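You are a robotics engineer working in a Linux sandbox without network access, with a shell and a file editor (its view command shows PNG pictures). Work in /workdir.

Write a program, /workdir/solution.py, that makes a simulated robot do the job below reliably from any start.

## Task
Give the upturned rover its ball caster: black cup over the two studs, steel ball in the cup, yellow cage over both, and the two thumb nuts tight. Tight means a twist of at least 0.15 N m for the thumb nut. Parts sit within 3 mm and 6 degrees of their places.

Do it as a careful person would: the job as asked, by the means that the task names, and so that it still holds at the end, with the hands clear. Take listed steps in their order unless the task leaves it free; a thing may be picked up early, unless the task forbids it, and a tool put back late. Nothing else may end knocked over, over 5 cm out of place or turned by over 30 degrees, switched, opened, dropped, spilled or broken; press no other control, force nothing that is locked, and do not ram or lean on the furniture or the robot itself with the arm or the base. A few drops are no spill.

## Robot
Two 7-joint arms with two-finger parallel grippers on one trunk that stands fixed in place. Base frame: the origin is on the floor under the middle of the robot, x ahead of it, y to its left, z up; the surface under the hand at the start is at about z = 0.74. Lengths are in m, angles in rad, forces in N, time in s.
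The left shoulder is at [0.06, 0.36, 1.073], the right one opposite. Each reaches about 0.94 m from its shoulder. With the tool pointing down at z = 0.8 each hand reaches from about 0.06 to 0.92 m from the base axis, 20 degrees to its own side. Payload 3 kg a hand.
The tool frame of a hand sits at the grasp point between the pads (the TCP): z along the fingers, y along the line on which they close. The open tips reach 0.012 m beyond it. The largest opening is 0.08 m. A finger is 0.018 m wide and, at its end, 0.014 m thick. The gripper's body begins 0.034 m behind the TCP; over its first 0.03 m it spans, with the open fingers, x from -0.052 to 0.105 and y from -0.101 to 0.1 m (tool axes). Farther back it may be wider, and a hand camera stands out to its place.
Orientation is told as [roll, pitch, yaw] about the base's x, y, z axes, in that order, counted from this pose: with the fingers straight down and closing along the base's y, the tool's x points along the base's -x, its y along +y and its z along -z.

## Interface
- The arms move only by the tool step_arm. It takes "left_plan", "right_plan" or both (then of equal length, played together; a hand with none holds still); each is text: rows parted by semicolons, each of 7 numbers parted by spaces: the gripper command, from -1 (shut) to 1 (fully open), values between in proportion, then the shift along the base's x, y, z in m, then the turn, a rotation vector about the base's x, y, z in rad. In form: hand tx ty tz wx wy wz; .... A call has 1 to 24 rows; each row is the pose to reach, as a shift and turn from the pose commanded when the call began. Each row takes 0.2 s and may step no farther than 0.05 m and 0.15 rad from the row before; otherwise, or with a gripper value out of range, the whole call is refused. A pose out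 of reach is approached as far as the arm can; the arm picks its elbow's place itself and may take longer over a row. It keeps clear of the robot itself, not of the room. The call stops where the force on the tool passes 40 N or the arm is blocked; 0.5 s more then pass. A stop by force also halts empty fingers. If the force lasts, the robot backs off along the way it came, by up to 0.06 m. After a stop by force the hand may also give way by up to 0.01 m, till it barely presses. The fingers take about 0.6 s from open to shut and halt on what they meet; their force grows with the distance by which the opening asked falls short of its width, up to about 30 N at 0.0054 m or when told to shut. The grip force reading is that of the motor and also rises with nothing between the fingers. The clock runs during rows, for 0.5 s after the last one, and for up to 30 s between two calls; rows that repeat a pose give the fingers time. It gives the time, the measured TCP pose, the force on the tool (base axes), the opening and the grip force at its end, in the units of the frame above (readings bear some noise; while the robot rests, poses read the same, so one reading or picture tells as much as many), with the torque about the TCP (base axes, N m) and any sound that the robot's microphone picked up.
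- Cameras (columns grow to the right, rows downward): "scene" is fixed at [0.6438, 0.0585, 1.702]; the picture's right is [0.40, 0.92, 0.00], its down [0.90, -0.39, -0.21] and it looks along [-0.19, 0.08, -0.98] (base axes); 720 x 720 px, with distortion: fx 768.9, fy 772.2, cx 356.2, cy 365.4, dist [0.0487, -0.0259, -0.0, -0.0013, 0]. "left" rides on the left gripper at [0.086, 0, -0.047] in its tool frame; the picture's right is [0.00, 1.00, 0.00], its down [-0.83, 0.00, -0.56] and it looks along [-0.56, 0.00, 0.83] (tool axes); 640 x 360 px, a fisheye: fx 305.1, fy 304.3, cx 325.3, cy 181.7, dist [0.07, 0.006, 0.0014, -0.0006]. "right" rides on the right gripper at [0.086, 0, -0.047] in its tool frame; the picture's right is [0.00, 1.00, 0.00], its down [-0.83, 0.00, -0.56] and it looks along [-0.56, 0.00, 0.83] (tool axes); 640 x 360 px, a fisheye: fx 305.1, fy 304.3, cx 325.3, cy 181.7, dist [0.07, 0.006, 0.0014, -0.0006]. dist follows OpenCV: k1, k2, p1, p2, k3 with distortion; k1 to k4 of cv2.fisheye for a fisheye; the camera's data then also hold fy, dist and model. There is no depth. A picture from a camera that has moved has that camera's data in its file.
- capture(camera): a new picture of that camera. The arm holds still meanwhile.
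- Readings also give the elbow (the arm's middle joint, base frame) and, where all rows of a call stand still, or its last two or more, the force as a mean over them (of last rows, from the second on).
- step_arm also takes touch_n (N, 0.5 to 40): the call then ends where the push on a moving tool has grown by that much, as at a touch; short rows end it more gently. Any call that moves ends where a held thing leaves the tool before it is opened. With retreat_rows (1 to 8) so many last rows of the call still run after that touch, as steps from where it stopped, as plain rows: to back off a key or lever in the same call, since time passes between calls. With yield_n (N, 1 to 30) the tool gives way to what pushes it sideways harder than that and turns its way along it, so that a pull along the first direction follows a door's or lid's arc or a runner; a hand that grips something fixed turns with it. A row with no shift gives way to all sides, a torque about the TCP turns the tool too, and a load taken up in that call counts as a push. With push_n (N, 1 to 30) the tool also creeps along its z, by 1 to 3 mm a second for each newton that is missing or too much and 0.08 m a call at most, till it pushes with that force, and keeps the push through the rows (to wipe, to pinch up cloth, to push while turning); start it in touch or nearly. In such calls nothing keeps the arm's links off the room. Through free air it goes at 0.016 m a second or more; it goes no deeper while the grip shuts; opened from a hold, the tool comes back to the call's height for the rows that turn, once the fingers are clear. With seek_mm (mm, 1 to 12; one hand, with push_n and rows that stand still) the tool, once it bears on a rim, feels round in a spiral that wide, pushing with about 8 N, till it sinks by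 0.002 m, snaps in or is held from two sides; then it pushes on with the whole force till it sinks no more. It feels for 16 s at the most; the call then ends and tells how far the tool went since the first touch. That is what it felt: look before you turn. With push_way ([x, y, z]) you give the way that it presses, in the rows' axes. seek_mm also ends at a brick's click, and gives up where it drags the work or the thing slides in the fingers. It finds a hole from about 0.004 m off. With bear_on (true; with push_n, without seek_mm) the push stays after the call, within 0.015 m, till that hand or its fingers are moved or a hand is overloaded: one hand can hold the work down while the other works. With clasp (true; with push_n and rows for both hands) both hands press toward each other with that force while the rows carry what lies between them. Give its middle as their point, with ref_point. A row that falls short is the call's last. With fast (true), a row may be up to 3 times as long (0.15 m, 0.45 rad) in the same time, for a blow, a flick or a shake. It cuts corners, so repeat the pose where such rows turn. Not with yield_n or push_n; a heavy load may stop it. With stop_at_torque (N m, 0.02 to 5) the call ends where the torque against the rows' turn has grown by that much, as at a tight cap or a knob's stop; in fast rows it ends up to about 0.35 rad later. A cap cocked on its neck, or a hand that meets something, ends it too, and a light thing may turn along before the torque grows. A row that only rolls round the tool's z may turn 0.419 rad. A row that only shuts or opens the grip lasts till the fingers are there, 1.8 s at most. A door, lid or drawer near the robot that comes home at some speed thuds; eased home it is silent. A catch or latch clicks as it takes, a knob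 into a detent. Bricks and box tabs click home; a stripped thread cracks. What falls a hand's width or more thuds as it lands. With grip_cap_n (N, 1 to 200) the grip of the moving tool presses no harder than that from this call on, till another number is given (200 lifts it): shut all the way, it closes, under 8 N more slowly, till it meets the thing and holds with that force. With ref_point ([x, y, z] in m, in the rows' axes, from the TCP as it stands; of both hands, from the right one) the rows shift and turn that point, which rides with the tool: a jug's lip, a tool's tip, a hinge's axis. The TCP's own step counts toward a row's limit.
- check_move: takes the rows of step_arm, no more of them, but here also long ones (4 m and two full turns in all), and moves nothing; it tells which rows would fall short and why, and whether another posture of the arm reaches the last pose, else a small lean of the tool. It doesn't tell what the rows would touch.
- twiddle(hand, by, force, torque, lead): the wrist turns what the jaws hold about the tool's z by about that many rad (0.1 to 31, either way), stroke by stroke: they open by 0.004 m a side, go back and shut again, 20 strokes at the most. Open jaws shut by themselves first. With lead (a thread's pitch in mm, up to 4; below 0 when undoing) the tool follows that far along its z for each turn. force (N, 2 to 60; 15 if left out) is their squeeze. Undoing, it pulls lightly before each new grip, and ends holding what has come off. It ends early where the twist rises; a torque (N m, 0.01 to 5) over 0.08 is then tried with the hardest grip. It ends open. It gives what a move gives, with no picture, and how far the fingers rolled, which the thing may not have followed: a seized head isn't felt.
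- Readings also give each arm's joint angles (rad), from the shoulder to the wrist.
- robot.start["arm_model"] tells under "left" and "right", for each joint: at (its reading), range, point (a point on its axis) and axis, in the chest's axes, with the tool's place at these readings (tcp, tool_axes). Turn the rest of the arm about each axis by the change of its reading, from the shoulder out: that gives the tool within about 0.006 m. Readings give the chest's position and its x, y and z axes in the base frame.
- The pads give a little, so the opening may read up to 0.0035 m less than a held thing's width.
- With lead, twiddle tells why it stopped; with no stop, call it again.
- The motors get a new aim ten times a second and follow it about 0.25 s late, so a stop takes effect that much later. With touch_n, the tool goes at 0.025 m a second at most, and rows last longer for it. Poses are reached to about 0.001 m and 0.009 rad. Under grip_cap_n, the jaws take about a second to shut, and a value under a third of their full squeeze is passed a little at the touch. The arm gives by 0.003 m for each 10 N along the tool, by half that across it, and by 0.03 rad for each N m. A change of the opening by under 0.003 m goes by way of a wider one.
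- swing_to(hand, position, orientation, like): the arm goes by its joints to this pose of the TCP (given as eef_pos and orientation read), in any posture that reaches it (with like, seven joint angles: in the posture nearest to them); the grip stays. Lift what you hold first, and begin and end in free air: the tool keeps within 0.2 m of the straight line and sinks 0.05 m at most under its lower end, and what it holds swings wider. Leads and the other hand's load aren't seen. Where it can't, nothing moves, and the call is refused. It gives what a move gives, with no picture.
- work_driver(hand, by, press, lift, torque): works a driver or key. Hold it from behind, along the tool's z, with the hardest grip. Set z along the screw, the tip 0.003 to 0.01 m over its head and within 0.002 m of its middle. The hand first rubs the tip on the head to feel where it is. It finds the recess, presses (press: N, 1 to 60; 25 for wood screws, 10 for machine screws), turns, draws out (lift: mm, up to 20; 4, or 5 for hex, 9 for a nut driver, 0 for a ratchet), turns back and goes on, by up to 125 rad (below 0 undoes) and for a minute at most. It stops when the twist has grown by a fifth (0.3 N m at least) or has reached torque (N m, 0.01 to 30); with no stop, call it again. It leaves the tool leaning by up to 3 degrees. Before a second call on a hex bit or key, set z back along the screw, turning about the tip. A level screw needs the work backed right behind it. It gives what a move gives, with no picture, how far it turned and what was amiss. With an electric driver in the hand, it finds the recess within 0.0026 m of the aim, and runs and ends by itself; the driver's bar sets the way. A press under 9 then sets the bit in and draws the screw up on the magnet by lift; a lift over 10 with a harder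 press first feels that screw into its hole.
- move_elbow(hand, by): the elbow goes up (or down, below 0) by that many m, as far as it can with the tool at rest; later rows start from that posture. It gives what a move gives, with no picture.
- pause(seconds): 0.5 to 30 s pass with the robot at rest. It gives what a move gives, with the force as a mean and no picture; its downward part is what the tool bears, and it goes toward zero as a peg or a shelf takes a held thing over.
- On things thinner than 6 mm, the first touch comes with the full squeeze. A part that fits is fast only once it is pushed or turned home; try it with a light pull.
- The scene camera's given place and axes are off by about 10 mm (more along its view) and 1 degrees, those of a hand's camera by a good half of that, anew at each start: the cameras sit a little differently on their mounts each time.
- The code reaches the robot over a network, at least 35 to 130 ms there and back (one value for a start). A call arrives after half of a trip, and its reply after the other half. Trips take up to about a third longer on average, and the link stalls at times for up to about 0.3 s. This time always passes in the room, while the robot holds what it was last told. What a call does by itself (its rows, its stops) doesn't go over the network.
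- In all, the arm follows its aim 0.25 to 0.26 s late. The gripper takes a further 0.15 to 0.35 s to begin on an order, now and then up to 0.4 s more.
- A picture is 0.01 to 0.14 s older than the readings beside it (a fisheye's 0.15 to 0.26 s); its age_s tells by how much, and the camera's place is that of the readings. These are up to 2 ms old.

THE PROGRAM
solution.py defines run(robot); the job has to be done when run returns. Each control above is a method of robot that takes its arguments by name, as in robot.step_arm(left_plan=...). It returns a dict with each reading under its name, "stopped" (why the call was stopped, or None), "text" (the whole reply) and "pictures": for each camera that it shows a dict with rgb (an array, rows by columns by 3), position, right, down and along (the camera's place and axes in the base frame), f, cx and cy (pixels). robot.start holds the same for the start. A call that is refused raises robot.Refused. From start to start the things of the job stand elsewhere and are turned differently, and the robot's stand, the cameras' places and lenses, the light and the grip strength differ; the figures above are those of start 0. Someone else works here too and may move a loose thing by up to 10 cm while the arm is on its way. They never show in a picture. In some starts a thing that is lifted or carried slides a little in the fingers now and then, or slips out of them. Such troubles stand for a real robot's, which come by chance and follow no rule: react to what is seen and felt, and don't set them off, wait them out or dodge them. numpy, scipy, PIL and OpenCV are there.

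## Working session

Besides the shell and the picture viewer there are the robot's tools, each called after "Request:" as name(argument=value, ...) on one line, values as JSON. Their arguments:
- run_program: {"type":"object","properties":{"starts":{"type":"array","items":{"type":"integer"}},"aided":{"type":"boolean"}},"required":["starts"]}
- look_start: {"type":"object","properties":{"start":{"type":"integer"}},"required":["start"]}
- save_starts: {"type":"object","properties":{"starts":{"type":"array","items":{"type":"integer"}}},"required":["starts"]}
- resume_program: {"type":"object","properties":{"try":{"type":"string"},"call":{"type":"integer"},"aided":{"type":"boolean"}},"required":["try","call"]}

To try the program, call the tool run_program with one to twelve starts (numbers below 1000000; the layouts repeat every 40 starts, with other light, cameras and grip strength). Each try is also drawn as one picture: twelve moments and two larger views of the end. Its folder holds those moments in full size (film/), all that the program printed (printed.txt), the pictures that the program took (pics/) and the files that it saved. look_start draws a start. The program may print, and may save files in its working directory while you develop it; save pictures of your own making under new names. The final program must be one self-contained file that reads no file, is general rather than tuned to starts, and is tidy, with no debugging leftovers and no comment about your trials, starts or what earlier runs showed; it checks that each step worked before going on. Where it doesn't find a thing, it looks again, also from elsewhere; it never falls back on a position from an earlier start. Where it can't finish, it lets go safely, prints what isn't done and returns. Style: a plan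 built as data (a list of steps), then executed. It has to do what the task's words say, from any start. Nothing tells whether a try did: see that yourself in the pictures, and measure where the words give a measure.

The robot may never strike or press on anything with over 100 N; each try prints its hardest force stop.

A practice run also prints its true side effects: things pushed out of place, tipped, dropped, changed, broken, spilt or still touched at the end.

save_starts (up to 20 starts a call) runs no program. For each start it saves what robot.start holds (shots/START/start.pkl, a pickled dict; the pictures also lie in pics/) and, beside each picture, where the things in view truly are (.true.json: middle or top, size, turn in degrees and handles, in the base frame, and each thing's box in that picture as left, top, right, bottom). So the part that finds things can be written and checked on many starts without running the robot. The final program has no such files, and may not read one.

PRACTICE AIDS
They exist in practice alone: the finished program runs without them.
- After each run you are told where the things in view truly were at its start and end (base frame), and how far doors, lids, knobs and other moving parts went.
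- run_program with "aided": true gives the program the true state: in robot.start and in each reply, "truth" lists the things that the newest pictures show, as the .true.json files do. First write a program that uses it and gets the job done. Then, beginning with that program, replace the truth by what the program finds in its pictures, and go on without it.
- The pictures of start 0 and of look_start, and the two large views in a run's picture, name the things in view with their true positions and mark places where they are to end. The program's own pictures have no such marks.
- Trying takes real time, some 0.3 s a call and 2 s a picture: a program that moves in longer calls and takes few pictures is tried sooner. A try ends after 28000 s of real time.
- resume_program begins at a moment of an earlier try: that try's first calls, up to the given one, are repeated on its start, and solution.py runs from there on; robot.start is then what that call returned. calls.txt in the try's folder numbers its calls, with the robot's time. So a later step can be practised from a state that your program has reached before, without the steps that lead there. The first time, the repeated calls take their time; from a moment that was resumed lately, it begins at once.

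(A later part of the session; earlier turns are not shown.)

```bash
cd /workdir && cat dev/src/c_find.py dev/src/d_hand.py
```

```text
# ---------------------------------------------------------------- finding things

Sighting = namedtuple("Sighting", "score pose")
Pattern = namedtuple("Pattern", "height step radius period least_score")
PATTERNS = {
    "rover": Pattern(DECK_HEIGHT, 0.004, 0.19, 2 * np.pi, 0.5),
    "cup": Pattern(0.008, 0.0025, 0.09, np.pi, 0.55),
    "cage": Pattern(0.008, 0.0025, 0.09, np.pi, 0.55),
    "nut": Pattern(0.010, 0.0015, 0.03, None, 0.65),
    "ball": Pattern(0.015, 0.0015, 0.03, None, 0.08),
}
LEAST_BALL_SCORE, LEAST_STRAY_BALL_SCORE = 0.85, 1.0
LEAST_SUPPORT = {"rover": 0.4, "cup": 0.5, "cage": 0.5, "nut": 0.35, "ball": 0.35}

# How a stray plate may lie: how high its middle is over the table or deck, and its slope.
PROPPED = [(height, slope) for height in (0.004, 0.014, 0.025)
           for slope in (0.0, 0.2, -0.2, 0.45, -0.45) if 0.05 * abs(slope) < height + 0.007]


def blurred(image, grid, width):
    return cv2.GaussianBlur(image, (0, 0), width / grid.step)


def shades(view, grid, z):
    """The view from above as logarithms, 0 for the colour of the bare table."""
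    colours, shown = view.from_above(grid, z)
    pixels = np.log(view.rgb[::4, ::4].reshape(-1, 3) + 12.0)
    plain = pixels[np.ptp(pixels, axis=1) < 0.3]
    brightness = plain.mean(axis=1)
    table = np.median(plain[brightness >= np.median(brightness)], axis=0)
    return np.log(colours + 12.0) - table, shown


def tints(shade):
    """How surely each cell is blue, yellow or dark."""
    red, green, blue = np.moveaxis(shade, -1, 0)
    return {"blue": ramp(blue - np.maximum(red, green), 0.15, 0.4),
            "yellow": ramp(np.minimum(red, green) - blue, 0.3, 0.6),
            "dark": ramp(-shade.max(axis=-1), 0.35, 0.75)}


def contrast(shade, grid):
    """The change of shade over 2 mm at each cell."""
    smooth = blurred(shade, grid, 0.0008)
    slopes = np.gradient(smooth, grid.step, axis=(0, 1))
    return 0.002 * np.sqrt((slopes[0] ** 2 + slopes[1] ** 2).mean(axis=-1))


def sharpness(view, grid):
    """How much fine detail the picture has at each cell of the table."""
    shade = np.log(view.rgb + 12.0)
    detail = abs(cv2.GaussianBlur(shade, (0, 0), 0.9) - cv2.GaussianBlur(shade, (0, 0), 2.2))
    detail = cv2.dilate(detail.mean(axis=2), np.ones((3, 3)))
    pixels = view.project(grid.points(TABLE_Z + BOARD_HEIGHT)).astype(np.float32)
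    return cv2.remap(detail, pixels[..., 0], pixels[..., 1], cv2.INTER_LINEAR)


def template(kind, x, y, on_deck):
    """Weights by tint that add up to about 1 on the thing and to 0 on an even ground."""
    def mean_of(region):
        return region / region.sum()

    def band(solid, inner, outer):
        distance = sideways_distance(solid, x, y)
        return (inner < distance) & (distance < outer)

    if kind == "rover":
        motors, wheels = (np.any([band(solid, -1, -0.002) for solid in solids], axis=0)
                          for solids in (MOTORS, WHEELS))
        deck = band(DECK, -1, -0.002) & ~motors & (y > PLATE_HALF_WIDTH + 0.005)
        around = band(DECK, 0.004, 0.02)
        return {"blue": mean_of(deck) - 0.4 * mean_of(motors) - 0.6 * mean_of(around),
                "dark": 0.25 * (mean_of(wheels) - mean_of(motors))}
    solid = SOLIDS[kind][0]
    if kind == "nut":
        around = mean_of(band(solid, 0.005, 0.013))
        yellow = mean_of(band(solid, -0.008, -0.001)) - 1.5 * around
        return {"yellow": yellow} if on_deck else {"yellow": yellow, "blue": -around}
    inside = band(solid, -1, -0.002) & (np.hypot(x, y) > BOSS[kind].radius)
    ends = abs(x) > PLATE_HALF_LENGTH
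    around = band(solid, 0.003, 0.013)
    weights = mean_of(inside) - 0.6 * mean_of(around & ~ends) - 0.4 * mean_of(around & ends)
    return {"dark" if kind == "cup" else "yellow": weights}


def template_scores(kind, shade, shown, grid, on_deck):
    """For each cell, the best match of the thing's template and the yaw that gives it."""
    pattern = PATTERNS[kind]
    layers = {name: np.where(shown, layer, 0.3).astype(np.float32)
              for name, layer in tints(shade).items()}
    half = int(pattern.radius / grid.step)
    x, y = np.mgrid[-half:half + 1, -half:half + 1] * grid.step
    yaws = np.arange(0.0, pattern.period, np.pi / 40) if pattern.period else np.zeros(1)
    scores = []
    for yaw in yaws:
        weights = template(kind, x * np.cos(yaw) + y * np.sin(yaw),
                           y * np.cos(yaw) - x * np.sin(yaw), on_deck)
        scores.append(sum(cv2.filter2D(layers[name], -1, kernel.astype(np.float32))
                          for name, kernel in weights.items()))
    return np.max(scores, axis=0), yaws[np.argmax(scores, axis=0)]


def ball_scores(shade, shown, grid, strayed):
    """The ball is a small, cool glint among reflections, on a calm and light ground.

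    A ball that has strayed may have rolled against something, so one calm side will do.
    """
    half = int(PATTERNS["ball"].radius / grid.step)
    x, y = np.mgrid[-half:half + 1, -half:half + 1] * grid.step
    radius = np.hypot(x, y)

    def mean(image, inner, outer, side=True):
        ring = ((inner <= radius) & (radius < outer) & side).astype(np.float32)
        return cv2.filter2D(image.astype(np.float32), -1, ring / ring.sum())

    red, green, blue = np.moveaxis(shade, -1, 0)
    busy = ramp(contrast(shade, grid), 0.05, 0.15)
    painted = ramp(np.maximum(abs(red - green), red - blue), 0.2, 0.4)
    cool = blurred(blue + 0.7 * (blue - red), grid, 0.0015)
    ground = cv2.medianBlur(np.uint8(100 + 50 * cool.clip(-2, 3)), 2 * half + 1) / 50.0 - 2
    glint = cv2.dilate(cool, grid.disc(0.009)) - ground
    sides = [x * way[0] + y * way[1] > 0 for way in heading(YAWS[::3])] if strayed else [True]
    unrest = np.min([mean(np.maximum(busy, painted), 0.017, 0.022, side) for side in sides], axis=0)
    score = (ramp(glint, 0.15, 0.65) * mean(busy, 0.0, 0.011) - 1.5 * unrest
             - 1.5 * mean(painted, 0.0, 0.011) - ramp(-ground, 0.55, 1.0))
    return np.where(mean(shown, 0.0, 0.02) > 0.98, score, 0.0), np.zeros_like(score)


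def sightings(kind, view, low, high, strayed=False, on_deck=False):
    """Where a thing of this kind seems to stand between two corners of the table, best first."""
    pattern = PATTERNS[kind]
    floor = TABLE_Z + (DECK_HEIGHT if on_deck else 0.0)
    grid = Grid(low - pattern.radius, high + pattern.radius, pattern.step)
    shade, shown = shades(view, grid, floor + pattern.height)
    if kind == "ball":
        scores, yaws = ball_scores(shade, shown, grid, strayed)
    else:
        scores, yaws = template_scores(kind, shade, shown, grid, on_deck)
    scores[(grid.x < low[0]) | (grid.x > high[0]) | (grid.y < low[1]) | (grid.y > high[1])] = 0.0
    z = floor + (DECK_HEIGHT if kind == "rover" else 0.0 if on_deck else BOARD_HEIGHT / 2)
    least_score = pattern.least_score * (0.7 if strayed else 1.0)
    found = []
    while scores.max() > least_score and len(found) < (12 if strayed else 6):
        cell = np.unravel_index(scores.argmax(), scores.shape)
        span = np.hypot(grid.x - grid.x[cell], grid.y - grid.y[cell])
        weights = np.maximum(scores - 0.9 * scores[cell], 0.0) * (span < 0.01)
        centre = [np.average(grid.x, weights=weights), np.average(grid.y, weights=weights), z]
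        found.append(Sighting(float(scores[cell]), Pose.turned(centre, yaws[cell])))
        scores[span < 0.75 * pattern.radius] = 0.0
    if kind == "ball":
        fits = [fit_ball(Thing(kind, seen.pose), [view]) for seen in found]
        found = [Sighting(seen.score + result.support, result.pose)
                 for seen, result in zip(found, fits)]
        found = [seen for seen in found
                 if seen.score > (LEAST_STRAY_BALL_SCORE if strayed else LEAST_BALL_SCORE)]
    return sorted(found, key=lambda seen: -seen.score)


def new_sightings(kind, view, low, high, known, strayed):
    """The sightings that the known things do not explain; a stray part may be on the deck."""
    rovers = [thing for thing in known if thing.kind == "rover"]
    found = [seen for seen in sightings(kind, view, low, high, strayed)
             if in_sight(seen.pose.origin[None] + 0.012 * UP, view.pose.origin, rovers)[0]]
    if strayed and kind != "ball":
        for thing in known:
            if kind == "nut" and thing.kind == "cage":
                view = view.without(thing.pose, SOLIDS["cage"])
        found += [seen for seen in sightings(kind, view, low, high, strayed, on_deck=True)
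                  if rovers[0].distance(seen.pose.origin) < 0.01]
    return [seen for seen in sorted(found, key=lambda seen: -seen.score)
            if all(flat_distance(seen.pose.origin, thing.position) > 0.018
                   for thing in known if thing.kind == kind)]


def fit_propped(plate, view, others):
    """Fit a plate that may rest on something or lean against it."""
    def best(guesses):
        fits = [fit(Thing(plate.kind, guess), [view], TUMBLED, others) for guess in guesses]
        return max(fits, key=lambda result: result.support
                   * (result.pose.origin[2] > plate.position[2] - 0.008))

    ray = plate.position + PATTERNS[plate.kind].height * UP - view.pose.origin
    sloped = best(Pose.turned(plate.position + ray * height / ray[2], plate.pose.yaw, slope)
                  for height, slope in PROPPED)
    return best(sloped.pose.nudged([0.0, 0.0, 0.0, roll, 0.0, 0.0])
                for roll in np.linspace(-0.45, 0.45, 7))


def recognise(thing, view, radius, others, spread, strayed=False):
    """The pose of a thing within the radius of where it is believed to be, if it shows there."""
    period = PATTERNS[thing.kind].period
    found = new_sightings(thing.kind, view, thing.position - radius, thing.position + radius,
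                          others, strayed)
    found.sort(key=lambda seen: 2 * flat_distance(seen.pose.origin, thing.position) - seen.score)
    for sighting in found[:3]:
        if thing.kind == "ball":
            return sighting.pose
        turn = wrap(sighting.pose.yaw - thing.pose.yaw, period) if period else 0.0
        guess = Thing(thing.kind, Pose.turned(sighting.pose.origin, thing.pose.yaw + turn))
        result = fit(guess, [view], spread, others)
        if strayed and thing.kind in PLATES:
            propped = fit_propped(guess, view, others)
            if propped.support > max(result.support, LEAST_SUPPORT[thing.kind]) + 0.1:
                result = propped
        if result.support >= LEAST_SUPPORT[thing.kind]:
            return result.pose
    return None


def ball_shows_in_cup(view, foot):
    """Whether the cup's mouth holds something that is neither black nor the deck's blue."""
    grid = Grid.around(foot, 0.005, 0.0005)
    shade, shown = shades(view, grid, foot[2] + 1.7 * BALL_RADIUS)
    return (shown & (shade.max(axis=-1) > -0.45) & (tints(shade)["blue"] < 0.5)).mean() > 0.2


def table_edge(roughness, shown, grid, things):
    """How far each cell lies inside the table's near edge: the last long line before the things."""
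    nearest = min((thing.position for thing in things), key=lambda position: position[0])
    across = grid.y[0] - nearest[1]
    slopes = np.linspace(-0.15, 0.15, 31)[:, None]
    roughness = cv2.dilate(roughness, grid.disc(grid.step))
    for x in np.arange(nearest[0] - 0.008, nearest[0] - 0.16, -grid.step):
        lines = np.stack(np.broadcast_arrays(x + slopes * across, grid.y[0]), axis=-1)
        seen = grid.read(shown, lines)
        shares = (seen & (grid.read(roughness, lines) > 0.035)).sum(axis=1) / seen.sum(1).clip(150)
        if shares.max() > 0.75:
            return grid.x - x - slopes[shares.argmax()] * (grid.y - nearest[1])
    return grid.x - nearest[0] + 0.015


class Ground:
    """What one view tells about the table between the known things."""

    LOW_CLUTTER, BULKY_CLUTTER = 0.012, 0.043

    def __init__(self, view, centre, things):
        self.grid = grid = Grid.around(centre, 0.36, 0.002)
        shade, in_picture = shades(view, grid, TABLE_Z + BOARD_HEIGHT)
        for thing in things:
            view = view.without(thing.pose, SOLIDS[thing.kind])
        shown = view.from_above(grid, TABLE_Z + BOARD_HEIGHT)[1]
        roughness = contrast(shade, grid)
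        odd = (np.ptp(shade, axis=-1) > 0.5) | (shade.max(axis=-1) < -0.75)
        rough = np.uint8(shown & ((roughness > 0.07) | odd) | ~in_picture)
        bulky = cv2.morphologyEx(rough, cv2.MORPH_CLOSE, grid.disc(0.012))
        bulky = cv2.morphologyEx(bulky, cv2.MORPH_OPEN, grid.disc(0.02))
        self.heights = TABLE_Z + np.maximum(self.LOW_CLUTTER * rough, self.BULKY_CLUTTER * bulky)
        self.certainty = np.maximum(ramp(sharpness(view, grid), 0.0, 0.08) ** 2, odd | (bulky > 0))
        self.inland = table_edge(roughness, shown, grid, things)
        bare = np.uint8(shown & (rough == 0) & (bulky == 0) & (self.inland > 0))
        self.room = cv2.distanceTransform(bare, cv2.DIST_L2, 5) * grid.step

    def under(self, points):
        """How likely points are to be inside something rather than in a soft shadow or in air."""
        inside = points[..., 2] < self.grid.read(self.heights, points)
        return inside * np.maximum(0.1, self.grid.read(self.certainty, points))


# ---------------------------------------------------------------- moving a hand

ROW_SHIFT, ROW_TURN, ROW_ROLL, MOST_ROWS = 0.035, 0.14, 0.4, 20
TRAVEL_Z = 0.88
SHUT = 0.0
WIDTH_TOLERANCE = 0.004

# The wrist lies this far up the tool and off its axis, and the arm holds it this far at most.
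WRIST_HEIGHT, WRIST_OFFSET, ARM_LENGTH = 0.22, 0.088, 0.718
LEAST_SPARE_REACH = 0.008
WRIST_MIDDLE, WRIST_RANGE = 0.8, 2.6
CAMERA_PLACE, CAMERA_TILT = np.array([-0.086, 0.0, 0.047]), 0.594


class Hand:
    """One arm with its gripper and camera."""

    def __init__(self, robot, name):
        self.robot, self.name = robot, name
        self.side = 1 if name == "left" else -1
        self.readings = robot.start
        self.aim = self.pose
        self.opening = FULL_OPENING
        self.mount = Mount()
        self.held = None
        self.held_width = None
        self.grip = None
        self.put_back_at = None

    def reading(self, key):
        return self.readings[f"{self.name}_{key}"]

    @property
    def pose(self):
        return Pose(self.reading("eef_pos"),
                    Rotation.from_euler("xyz", self.reading("orientation")).as_matrix())

    @property
    def width(self):
        return self.reading("grip_width")

    def holds(self, width):
        return abs(self.width - width) < WIDTH_TOLERANCE

    def outward(self, point):
        return bearing(point - SHOULDER[self.name])

    def spare_reach(self, points, up=UP):
        """How much farther the arm could stretch with its grasp point at these points."""
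        span = points + WRIST_HEIGHT * up - SHOULDER[self.name]
        along = span @ up
        across = np.linalg.norm(span - np.multiply.outer(along, up), axis=-1)
        return ARM_LENGTH - np.hypot(across - WRIST_OFFSET, along)

    def wrist_turn(self, pose):
        """How far the last joint is from the middle of its range."""
        return wrap(pose.yaw - self.outward(pose.origin) + self.side * WRIST_MIDDLE)

    def reaches(self, pose, sweep=0.0):
        return (self.spare_reach(pose.origin, pose.axes[:, 2]) > LEAST_SPARE_REACH
                and abs(self.wrist_turn(pose)) + sweep < WRIST_RANGE)

    def within_reach(self, pose, spare):
        """The pose, drawn toward the shoulder as far as needed."""
        lack = max(0.0, spare - self.spare_reach(pose.origin, pose.axes[:, 2]))
        return pose.shifted(-lack * heading(self.outward(pose.origin)))

    def path(self, goal, row_shift, row_turn):
        """Poses from the present aim to the goal, turning the way that the wrist can."""
        ends = []
        for pose in (self.aim, goal):
            yaw = self.outward(pose.origin) - self.side * WRIST_MIDDLE + self.wrist_turn(pose)
            ends.append(np.array([*pose.origin, yaw,
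                                  *rotation_vector(rotation(-yaw * UP) @ pose.axes)]))
        change = ends[1] - ends[0]
        count = int(max(np.linalg.norm(change[:3]) / row_shift,
                        (abs(change[3]) + np.linalg.norm(change[4:])) / row_turn)) + 1
        return [self.within_reach(Pose(way[:3], rotation(way[3] * UP) @ rotation(way[4:])), 0.004)
                for way in np.linspace(*ends, count + 1)[1:]]

    def play(self, rows, **options):
        """Run rows of (opening, pose) and tell why they were stopped, if they were."""
        numbers = [[2 * opening / FULL_OPENING - 1, *(pose.origin - self.aim.origin),
                    *rotation_vector(pose.axes @ self.aim.axes.T)] for opening, pose in rows]
        plan = ";".join(" ".join(f"{number:.5f}" for number in row) for row in numbers)
        self.readings = self.robot.step_arm(**{f"{self.name}_plan": plan}, **options)
        self.opening, self.aim = rows[-1]
        if self.readings["stopped"]:
            self.aim = self.pose
        if self.held and not self.holds(self.held_width):
            raise Setback(f"the {self.held.kind} slipped out")
        return self.readings["stopped"]

    def follow(self, goal, row_shift=ROW_SHIFT, row_turn=ROW_TURN, **options):
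        rows = [(self.opening, pose) for pose in self.path(goal, row_shift, row_turn)]
        for first in range(0, len(rows), MOST_ROWS):
            stopped = self.play(rows[first:first + MOST_ROWS], **options)
            if stopped:
                return stopped
        return None

    def misses(self, goal, shift, turn):
        return (np.linalg.norm(self.pose.origin - goal.origin) > shift
                or np.linalg.norm(rotation_vector(self.pose.axes @ goal.axes.T)) > turn)

    def move(self, goal):
        """Go through free air."""
        for _ in range(3):
            stopped = self.follow(goal)
            if stopped:
                raise Setback(f"the {self.name} hand was stopped: {stopped}")
            if not self.misses(goal, 0.006, 0.05):
                return
            self.settle()
            if not self.misses(goal, 0.006, 0.05):
                return
            self.aim = self.pose
        raise Setback(f"the {self.name} hand does not get to its goal")

    def feel(self, goal, force=4.0):
        """Go slowly, and tell whether a touch ended the move."""
        return bool(self.follow(goal, row_shift=0.005, touch_n=force))

    def settle(self):
        self.readings = self.robot.pause(seconds=0.5)
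        self.aim = self.aim.nudged(0.5 * np.concatenate(
            [self.aim.to_local(self.pose.origin),
             rotation_vector(self.aim.axes.T @ self.pose.axes)]))

    def home_in(self, goal):
        """Trim the hand's pose onto a goal that is close by."""
        for _ in range(4):
            self.settle()
            if not self.misses(goal, 0.0006, 0.008):
                return
            self.move(goal)

    def rise(self):
        if self.aim.origin[2] < TRAVEL_Z - 0.02:
            self.move(Pose(at_height(self.aim.origin, TRAVEL_Z), self.aim.axes))

    def travel(self, goal):
        self.rise()
        if self.misses(goal, 0.002, 0.02):
            self.move(goal)

    def set_opening(self, opening):
        self.play([(opening, self.aim)])

    def look(self):
        self.settle()
        picture = self.robot.capture(camera=self.name)["pictures"][self.name]
        return View(picture, self.mount).without(self.pose, finger_solids(self.width))

    def vantage(self, point, height, turn=0.0, leans=(0.4, 0.2, 0.0)):
        """A pose that has the point in mid-picture, from as nearly above as the arm allows."""
        yaw = self.outward(point) + turn
        for lean in leans:
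            eye = point + height * (UP - np.tan(CAMERA_TILT - lean - 0.08) * heading(yaw))
            pose = Pose.turned(eye, yaw, lean) @ Pose(-CAMERA_PLACE)
            pose = Pose(at_height(pose.origin, max(pose.origin[2], TRAVEL_Z)), pose.axes)
            if self.spare_reach(pose.origin, pose.axes[:, 2]) > 0.02:
                break
        return self.within_reach(pose, 0.02)

    def park(self):
        self.travel(Pose([0.38, 0.42 * self.side, 1.08]))
```

```bash
cd /workdir && cat dev/src/e_choose.py; sed -n 1,370p dev/src/f_job.py
```

```text
# ---------------------------------------------------------------- choosing grasps and places

# The height of the grasp point over a part's underside, and the part's width there.
Hold = namedtuple("Hold", "height width")
HOLDS = {"cup": Hold(0.020, 2 * BOSS["cup"].radius), "cage": Hold(0.023, 2 * BOSS["cage"].radius),
         "ball": Hold(0.018, 2 * BALL_RADIUS), "nut": Hold(0.014, 2 * NUT_RADIUS)}
FINGER_PLAY = 0.011
LEANS = (0.0, 0.2, -0.2, 0.4, -0.32, 0.55)
PALM_POINTS = np.concatenate([solid_points(solid, 0.008) for solid in PALM])

# Costs count the millimetres by which a hand lacks its margin from other things.
HAND_MARGIN = 0.006
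RELAY_COST = 3.5

Grasp = namedtuple("Grasp", "cost hand pose direct")


def grasp_pose(part, turn, lean):
    """The hand round the part, raised so that a leaning fingertip comes no lower."""
    pose = part.pose @ Pose.turned((HOLDS[part.kind].height - 0.006) * UP, turn, lean)
    rise = 0.0 if part.kind == "ball" else 0.009 * abs(np.sin(lean))
    return (pose @ Pose(0.006 * UP)).shifted(rise * UP)


class Surroundings:
    """What a hand has to keep clear of while it holds a part on the table."""

    def __init__(self, part, things, ground, span):
        self.kind, self.ground, self.span = part.kind, ground, span
        self.others = [thing for thing in things if thing is not part]
        fingers = finger_solids(HOLDS[part.kind].width + FINGER_PLAY)
        self.fingers = np.concatenate([solid_points(solid, 0.005) for solid in fingers])
        sole = fingers[0]._replace(half_x=0.011, half_y=0.010, top=fingers[0].bottom)
        self.tips = np.array([solid_points(sole, 0.002) * (1, side, 1) for side in (-1, 1)])

    def crowding(self, pose):
        fingers, palm = pose.to_world(self.fingers), pose.to_world(PALM_POINTS)
        points = np.concatenate([fingers, palm])
        gap = min([HAND_MARGIN] + [other.distance(points, with_space_below=True).min()
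                                   for other in self.others
                                   if flat_distance(other.position, pose.origin) < 0.33])
        tips = self.ground.under(pose.to_world(self.tips)).mean(axis=1).max()
        palm_in_clutter = self.ground.under(palm - 0.003 * UP).sum()
        too_low = max(0.0, TABLE_Z + 0.025 - palm[:, 2].min())
        astray = max(0.0, self.span[0] - palm[:, 1].min(), palm[:, 1].max() - self.span[1])
        return (1000 * (HAND_MARGIN - gap) + 22 * tips + 1.2 * np.sqrt(palm_in_clutter)
                + 150 * too_low + 100 * astray)


def awkwardness(hand, pose):
    spare = hand.spare_reach(pose.origin, pose.axes[:, 2])
    return 80 * max(0.0, 0.025 - spare) + 0.15 * abs(wrap(pose.yaw - hand.outward(pose.origin)))


def best_grasp(part, hands, placers, surroundings, failed=(), relay_cost=RELAY_COST, leans=LEANS):
    """The cheapest way to pick the part up; it is direct if that hold can also fit the part."""
    grasps = []
    for lean in leans:
        for turn in YAWS:
            pose = grasp_pose(part, turn, lean)
            able = [hand for hand in hands if hand.reaches(pose)]
            if not able:
                continue
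            cost = surroundings.crowding(pose) + 2.5 * abs(lean)
            if part.kind in PLATES:
                cost += 3.0 * min(abs(np.sin(turn)), 0.6)
            for other in failed:
                cost += 3.0 * ramp(abs(pose.axes[:, 1] @ other.axes[:, 1]), 0.7, 1.0)
                cost += 3.0 * ramp(pose.axes[:, 0] @ other.axes[:, 0], 0.7, 1.0)
            for hand in able:
                direct = hand in placers and (lean == 0.0 or part.kind == "ball")
                relays = 0 if direct else 1 if hand in placers else 1.1
                grasps.append(Grasp(cost + awkwardness(hand, pose) + relay_cost * relays,
                                    hand, pose, direct))
    return min(grasps, key=lambda grasp: grasp.cost, default=None)


def free_places(part, receiver, surroundings):
    """Some bare spots for the part that the receiving hand reaches, or nearly does."""
    ground = surroundings.ground
    points = ground.grid.points(TABLE_Z + BOARD_HEIGHT / 2)[::4, ::4].reshape(-1, 3)
    spine = np.linspace(-0.05, 0.05, 5) if part.kind in PLATES else np.zeros(1)
    gap = np.min([other.distance(points, with_space_below=True)
                  for other in surroundings.others if other.kind in ("rover", "cage")], axis=0)
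    cost = (400 * np.maximum(0.0, 0.02 - receiver.spare_reach(points + 0.015 * UP))
            + 40 * np.maximum(0.0, 0.08 - gap)
            + 60 * np.maximum(0.0, 0.06 - ground.grid.read(ground.inland, points))
            + 3 * np.linalg.norm(points - part.position, axis=1))
    places = []
    for yaw in YAWS[:12:2] if part.kind in PLATES else [0.0]:
        room = ground.grid.read(ground.room, points[:, None] + spine[:, None] * heading(yaw)).min(1)
        costs = np.where(room > 0.027, cost + 150 * np.maximum(0.0, 0.04 - room), np.inf)
        for _ in range(8 if part.kind in PLATES else 30):
            best = costs.argmin()
            if np.isfinite(costs[best]):
                places.append((costs[best], Pose.turned(points[best], yaw)))
                costs[np.linalg.norm(points - points[best], axis=1) < 0.025] = np.inf
    return sorted(places, key=lambda place: place[0])


def best_set_down(part, grasp, receiver, surroundings):
    """The pose in which the grasping hand should leave the part for an easy, upright hold."""
    grip = grasp.pose.inverse() @ part.pose
    best_cost, best_pose = np.inf, None
    for cost, place in free_places(part, receiver, surroundings):
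        if cost >= best_cost:
            break
        poses = [place @ Pose.turned(np.zeros(3), turn) @ grip.inverse()
                 for turn in (YAWS[::12] if part.kind in PLATES else YAWS)]
        options = [(surroundings.crowding(pose) + awkwardness(grasp.hand, pose), pose)
                   for pose in poses if grasp.hand.reaches(pose)]
        if options:
            giving, pose = min(options, key=lambda option: option[0])
            taking = best_grasp(Thing(part.kind, place), [receiver], [receiver], surroundings,
                                leans=[0.0])
            cost += giving + (taking.cost if taking else 2 * RELAY_COST)
            if cost < best_cost:
                best_cost, best_pose = cost, pose
    return best_pose


def best_rover_shift(rover, hands, things, ground, away_from=None):
    """A short slide over bare table that leaves both studs within reach, and a part in the clear."""
    footprint = rover.pose.to_world(np.concatenate(
        [solid_points(solid._replace(bottom=-DECK_HEIGHT, top=-DECK_HEIGHT), 0.008)
         for solid in (DECK, *WHEELS)]))
    corners = rover.pose.to_world(solid_points(DECK, 0.2))
    studs = rover.pose.to_world([(x, 0.0, STUD_HEIGHT) for x in (-STUD_X, 0.0, STUD_X)])
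    least_inland = min(0.0, ground.grid.read(ground.inland, corners).min())
    best_cost, best_shift = np.inf, None
    for shift in Grid.around(np.zeros(2), 0.14, 0.01).points(0.0).reshape(-1, 3):
        spare = np.max([hand.spare_reach(studs + shift) for hand in hands], axis=0).min()
        inland = ground.grid.read(ground.inland, corners + shift).min()
        if spare < LEAST_SPARE_REACH + 0.008 or inland < least_inland:
            continue
        swept = np.concatenate([footprint + shift / 2, footprint + shift])
        swept = swept[rover.distance(swept, with_space_below=True) > 0.005]
        gap = min([1.0] + [thing.distance(swept).min(initial=1.0) for thing in things])
        cost = (30 * np.linalg.norm(shift) + 150 * max(0.0, 0.025 - spare)
                + 0.2 * ground.under(swept + 0.002 * UP).sum() + 30 * max(0.0, 0.06 - gap))
        if away_from:
            cost += 150 * max(0.0, 0.10 - away_from.distance(footprint + shift).min())
        if gap > 0.008 and cost < best_cost:
            best_cost, best_shift = cost, shift
    return best_shift


# ---------------------------------------------------------------- keeping track of things

SEARCH_AREA = np.array([0.38, -0.45]), np.array([1.05, 0.55])
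SEARCH_POINTS = [(0.62, 0.05), (0.62, 0.30), (0.62, -0.22), (0.82, 0.22), (0.80, -0.10)]
PARTS = {"cup": 1, "ball": 1, "cage": 1, "nut": 2}
CLOSE_LOOK, WIDE_LOOK = 0.25, 0.36
MOVED_AT_MOST, SURVEY_ERROR = 0.14, 0.045

# The turn, the height and the leans allowed for each of the pictures that calibrate a camera.
CALIBRATION_LOOKS = [(0.0, 0.27, (0.4, 0.2, 0.0)), (1.0, 0.20, (0.3, 0.0)),
                     (-0.1, 0.15, (0.0,)), (-1.1, 0.20, (0.3, 0.0))]

# Where each part belongs in the rover's frame; a nut, until it is turned, rests on its thread.
Place = namedtuple("Place", "kind origin")
BALL_SEAT, NUT_START, NUT_SEAT = 0.0197, 0.0175, 2 * PLATE_THICKNESS
PLACES = {"cup": Place("cup", (0.0, 0.0, 0.0)),
          "ball": Place("ball", (0.0, 0.0, BALL_SEAT)),
          "cage": Place("cage", (0.0, 0.0, PLATE_THICKNESS)),
          "first nut": Place("nut", (-STUD_X, 0.0, NUT_START)),
          "second nut": Place("nut", (STUD_X, 0.0, NUT_START))}


def middle(thing):
    return thing.pose.to_world([0.0, DECK.y if thing.kind == "rover" else 0.0, 0.0])


class Bench:
    """The hands, and what they have seen of the rover and the parts.

    A kind of part has strayed once one was lost; the place where that happened is kept.
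    """

    def __init__(self, robot):
        self.robot = robot
        self.hands = [Hand(robot, "left"), Hand(robot, "right")]
        self.rover = None
        self.loose = []
        self.fitted = []
        self.strayed = {}
        self.mirages = []
        self.span = None
        self.rover_shift = np.zeros(3)

    def place_pose(self, name):
        return self.rover.pose @ Pose(PLACES[name].origin)

    def things(self, but=None):
        fitted = [Thing(PLACES[name].kind, self.place_pose(name)) for name in self.fitted]
        return [thing for thing in (self.rover, *self.loose, *fitted) if thing and thing is not but]

    def nearest_hand(self, point):
        return max(self.hands, key=lambda hand: hand.spare_reach(point))

    def hands_for(self, name):
        point = self.place_pose(name).origin + HOLDS[PLACES[name].kind].height * UP
        return [hand for hand in self.hands if hand.spare_reach(point) > LEAST_SPARE_REACH + 0.002]

    def make_way_for(self, hand):
        for other in self.hands:
            if other is not hand:
                other.park()

    def take_up(self, hand):
        """Make this hand the working one."""
        self.make_way_for(hand)
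        if not hand.mount.calibrated:
            self.calibrate(hand)

    def calibrate(self, hand):
        """Learn how the hand's camera sits from several views of the rover or of a plate."""
        plates = [part for part in self.loose if part.kind in PLATES - self.strayed.keys()]
        target = max([self.rover, *plates],
                     key=lambda thing: hand.spare_reach(middle(thing))
                     + (0.12 if thing is self.rover else 0.0))
        others, height = self.things(but=target), target.position[2]
        views, apparent = [], []
        for turn, distance, leans in CALIBRATION_LOOKS:
            hand.travel(hand.vantage(middle(target), distance, turn, leans))
            view = hand.look()
            pose = recognise(target, view, MOVED_AT_MOST, others, FREE)
            if pose:
                if flat_distance(pose.origin, target.position) > 0.03:
                    views, apparent = [], []
                target.pose = Pose.turned(at_height(pose.origin, height), pose.yaw)
                views.append(view)
                apparent.append(pose)
        if len(views) < 3:
            self.survey()
            raise Setback(f"the {hand.name} camera has too few views of the {target.kind}")
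        result = fit(target, views, LEVEL if target is self.rover else UPRIGHT, others,
                     apparent=apparent)
        if result.support < LEAST_SUPPORT[target.kind]:
            hand.mount.error = np.zeros(6)
            raise Setback(f"the {hand.name} camera's views of the {target.kind} disagree")
        target.pose, hand.mount.calibrated = result.pose, True

    def overviews(self, first_at=None):
        """The table from the scene camera, then from the hands at several places."""
        self.make_way_for(None)
        yield View(self.robot.capture(camera="scene")["pictures"]["scene"], Mount())
        for spot in SEARCH_POINTS if first_at is None else [first_at, *SEARCH_POINTS]:
            point = at_height(spot, TABLE_Z)
            hand = self.nearest_hand(point)
            self.make_way_for(hand)
            hand.travel(hand.vantage(point, WIDE_LOOK))
            yield hand.look()

    def new_sightings(self, kind, view):
        return new_sightings(kind, view, *SEARCH_AREA, self.things() + self.mirages,
                             kind in self.strayed)

    def recognise(self, thing, view, radius):
        return recognise(thing, view, radius, self.things(but=thing),
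                         LEVEL if thing is self.rover else UPRIGHT, thing.kind in self.strayed)

    def survey(self):
        """Find roughly where the rover and the loose parts are."""
        for view in self.overviews():
            found = sightings("rover", view, *SEARCH_AREA)
            if found and found[0].score > (0.6 if self.strayed else 0.8):
                break
        else:
            raise Setback("the rover is nowhere to be seen")
        self.rover = Thing("rover", found[0].pose)
        fitted = [PLACES[name].kind for name in self.fitted]
        self.loose = []
        for kind, count in PARTS.items():
            found = self.new_sightings(kind, view)
            self.loose += [Thing(kind, seen.pose) for seen in found[:count - fitted.count(kind)]]
        if self.span is None:
            across = [thing.position[1] for thing in self.things()]
            self.span = min(across) - 0.2, max(across) + 0.125

    def examine(self, thing, hand):
        """Measure a thing from close by; the view, or None if the thing is not there."""
        self.take_up(hand)
        for _ in range(3):
            hand.travel(hand.vantage(middle(thing), CLOSE_LOOK))
            view = hand.look()
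            pose = self.recognise(thing, view, MOVED_AT_MOST)
            if pose is None:
                return None
            moved, thing.pose = flat_distance(pose.origin, thing.position), pose
            if moved < SURVEY_ERROR:
                return view
        return None

    def locate_rover(self, hand=None):
        for _ in range(2):
            if self.examine(self.rover, hand or self.nearest_hand(middle(self.rover))):
                return
            self.survey()
        raise Setback("the rover does not show from close by")

    def locate_part(self, kind, near, placers):
        """A loose part of this kind, measured from close by, and the view of it."""
        def examined(part):
            able = [hand for hand in placers if hand.spare_reach(part.position) > -0.02]
            return self.examine(part, self.nearest_hand(part.position) if len(able) != 1 else able[0])

        for part in sorted((part for part in self.loose if part.kind == kind),
                           key=lambda part: flat_distance(part.position, near)):
            view = examined(part)
            if view:
                return part, view
            self.loose = [other for other in self.loose if other is not part]
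        self.locate_rover()
        for overview in self.overviews(self.strayed.get(kind)):
            for sighting in self.new_sightings(kind, overview)[:3]:
                part = Thing(kind, sighting.pose)
                view = examined(part)
                if view:
                    self.loose.append(part)
                    return part, view
        self.strayed.setdefault(kind, near)
        self.mirages = []
        raise Setback(f"no {kind} is to be seen")

    def doubt(self, part):
        """A stray part that cannot be taken may be something else; look at the rest first."""
        if part.kind in self.strayed and part in self.loose:
            self.loose.remove(part)
            self.mirages.append(part)

    def rover_in(self, view):
        """The rover's pose in a view, if the view agrees with where it is believed to be."""
        result = fit(self.rover, [view], LEVEL, self.things(but=self.rover))
        agrees = (result.support >= LEAST_SUPPORT["rover"]
                  and flat_distance(result.pose.origin, self.rover.position) < 0.008)
        return result.pose if agrees else None

    def trim_rover(self, view):
        """Trim the rover's pose by a view from above its studs; tell whether it showed there."""
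        pose = self.rover_in(view)
        self.rover.pose = pose or self.rover.pose
        return pose is not None

    def ground(self, view, centre, measured=None):
        """Map the table in a view; parts that are not where they should show are forgotten."""
        for part in [part for part in self.loose if part is not measured]:
            around = part.position + 0.04 * heading(YAWS[::3])
            if flat_distance(part.position, centre) < 0.3 and view.shows(view.project(around)).all():
                pose = self.recognise(part, view, SURVEY_ERROR)
                if pose:
                    part.pose = pose
                else:
                    self.loose.remove(part)
        return Ground(view, centre, self.things())

    def wide_ground(self, hand, centre, measured=None):
        hand.travel(hand.vantage(at_height(centre, TABLE_Z), WIDE_LOOK))
        return self.ground(hand.look(), centre, measured)


# ---------------------------------------------------------------- picking and setting down

RELEASE_PLAY = 0.008
LAST_LOOK = 0.035
MEETING_POINT = np.array([0.55, 0.0, 1.0])


def shut_on(hand, part, grip):
    hand.set_opening(SHUT)
    if not hand.holds(HOLDS[part.kind].width):
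        raise Setback(f"the fingers shut to {1000 * hand.width:.0f} mm on the {part.kind}")
    hand.held, hand.held_width = part, HOLDS[part.kind].width
    hand.grip = grip.shifted([0.0, -grip.origin[1], 0.0])


def release(hand):
    """Open just enough to let go."""
    hand.held = None
    hand.set_opening(min(FULL_OPENING, hand.width + RELEASE_PLAY))


def pick(bench, part, grasp, first_view):
    hand, pose = grasp.hand, grasp.pose
    bench.take_up(hand)
    hand.rise()
    hand.opening = HOLDS[part.kind].width + FINGER_PLAY
    above = pose.shifted(LAST_LOOK * part.pose.axes[:, 2])
    hand.move(Pose(at_height(above.origin, max(TRAVEL_Z, above.origin[2] + 0.025)), above.axes))
    if hand.feel(above):
        raise Blocked(f"the hand touched something on its way down to the {part.kind}", pose)

    views = [first_view, hand.look()]
    spread = TUMBLED if part.kind in PLATES and part.kind in bench.strayed else UPRIGHT
    result = (fit_ball(part, views) if part.kind == "ball"
              else close_fit(part, views, spread, bench.things(but=part)))
    if (result.support < LEAST_SUPPORT[part.kind]
            or flat_distance(result.pose.origin, part.position) > 0.008):
        raise Setback(f"the {part.kind} is not where it was")
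    pose = result.pose @ part.pose.inverse() @ pose
    part.pose = result.pose if part.kind in PLATES else Pose.turned(result.pose.origin, pose.yaw)

    hand.move(pose.shifted(LAST_LOOK * part.pose.axes[:, 2]))
    if hand.feel(pose):
        if hand.pose.origin[2] > pose.origin[2] + 0.003:
            raise Blocked(f"the hand touched something beside the {part.kind}", pose)
        hand.move(hand.aim.shifted(0.002 * UP))
    shut_on(hand, part, hand.pose.inverse() @ part.pose)
    bench.loose.remove(part)
    hand.put_back_at = hand.pose
    hand.rise()


def set_down(bench, hand, pose):
    """Lower the held part till the table bears it."""
    part = hand.held
    hand.travel(Pose(at_height(pose.origin, TRAVEL_Z), pose.axes))
    touched = hand.feel(pose.shifted(-0.008 * UP), force=3.0)
    if not touched or hand.pose.origin[2] > pose.origin[2] + 0.012:
        raise Setback(f"the {part.kind} does not come to rest on the table")
    rest = hand.pose @ hand.grip
    part.pose = Pose.turned(rest.origin, rest.yaw)
    bench.loose.append(part)
    release(hand)
    hand.rise()


def fetch(bench, name):
    """Get the part for this place into a hand that can fit it, by way of the table if need be."""
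    kind, failed, made_room, relay_cost = PLACES[name].kind, [], False, RELAY_COST
    for _ in range(7):
        placers = bench.hands_for(name)
        if not placers:
            raise Setback(f"neither hand reaches the place of the {name}")
        part, view = bench.locate_part(kind, bench.place_pose(name).origin, placers)
        if flat_distance(part.position, middle(bench.rover)) < 0.25 and not bench.rover_in(view):
            bench.locate_rover()
        ground = bench.ground(view, part.position, part)
        surroundings = Surroundings(part, bench.things(), ground, bench.span)
        grasp = best_grasp(part, bench.hands, placers, surroundings, failed, relay_cost)
        if grasp is None:
            raise Setback(f"the {kind} lies out of reach")
        palm = grasp.pose.to_world(PALM_POINTS)
        hemmed_in = (part.position[2] < bench.rover.position[2] - 0.01
                     and bench.rover.distance(palm, with_space_below=True).min() < 0.001)
        if hemmed_in and not made_room:
            made_room = True
            slide_rover_clear(bench, part)
            continue
        if not grasp.direct:
            receiver = grasp.hand if grasp.hand in placers else placers[0]
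            rest = plan_relay(bench, grasp.hand, part, grasp, receiver)
        try:
            pick(bench, part, grasp, view)
        except Blocked as blocked:
            print(f"  {blocked}; choosing another grasp")
            failed.append(blocked.pose)
            grasp.hand.rise()
            continue
        except Setback:
            bench.doubt(part)
            raise
        if grasp.direct:
            return grasp.hand
        set_down(bench, grasp.hand, rest)
        failed, relay_cost = [], relay_cost + RELAY_COST
    raise Setback(f"no hand gets a good hold of the {kind}")


def plan_relay(bench, hand, part, grasp, receiver):
    """Look with a hand for a spot to leave the grasped part, for the receiver to take it up."""
    bench.take_up(hand)
    toward = heading(receiver.outward(part.position))
    lack = max(0.0, 0.08 - receiver.spare_reach(part.position))
    ground = bench.wide_ground(hand, part.position - lack * toward, part)
    surroundings = Surroundings(part, bench.things(), ground, bench.span)
    rest = best_set_down(part, grasp, receiver, surroundings)
    if rest is None:
        raise Setback(f"there is no free spot to hand the {part.kind} on")
    return rest


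def turn_over(bench, giver):
    """Pass the held nut to the other hand, which takes it from behind and lays it down."""
    nut = giver.held
    taker = next(hand for hand in bench.hands if hand is not giver)
    upright = Grasp(0.0, taker, grasp_pose(nut, 0.0, 0.0), direct=False)
    rest = plan_relay(bench, giver, nut, upright, giver)

    def facing(hand):
        return rotation([-hand.side * np.pi / 2, 0.0, 0.0]) @ rotation(np.pi / 4 * UP)

    giver.travel(Pose(MEETING_POINT, facing(giver)))
    giver.settle()
    grip = Pose(-HOLDS["nut"].height * UP)
    meeting = Pose(giver.pose.to_world(giver.grip.origin), facing(taker))
    meeting = meeting @ Pose(-NUT_HEIGHT * UP) @ grip.inverse()
    taker.opening = HOLDS["nut"].width + FINGER_PLAY
    try:
        taker.travel(meeting @ Pose(0.1 * UP))
        taker.home_in(meeting @ Pose(0.035 * UP))
        if taker.feel(meeting):
            raise Setback("the hands touch before the nut is between them")
        shut_on(taker, nut, grip)
        taker.put_back_at = rest
        release(giver)
    finally:
        empty = giver if taker.held else taker
        empty.set_opening(HOLDS["nut"].width + FINGER_PLAY)
        empty.move(empty.aim @ Pose(0.1 * UP))
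        empty.park()
    set_down(bench, taker, rest)


# ---------------------------------------------------------------- sliding the rover

def slide_rover(bench, shift):
```

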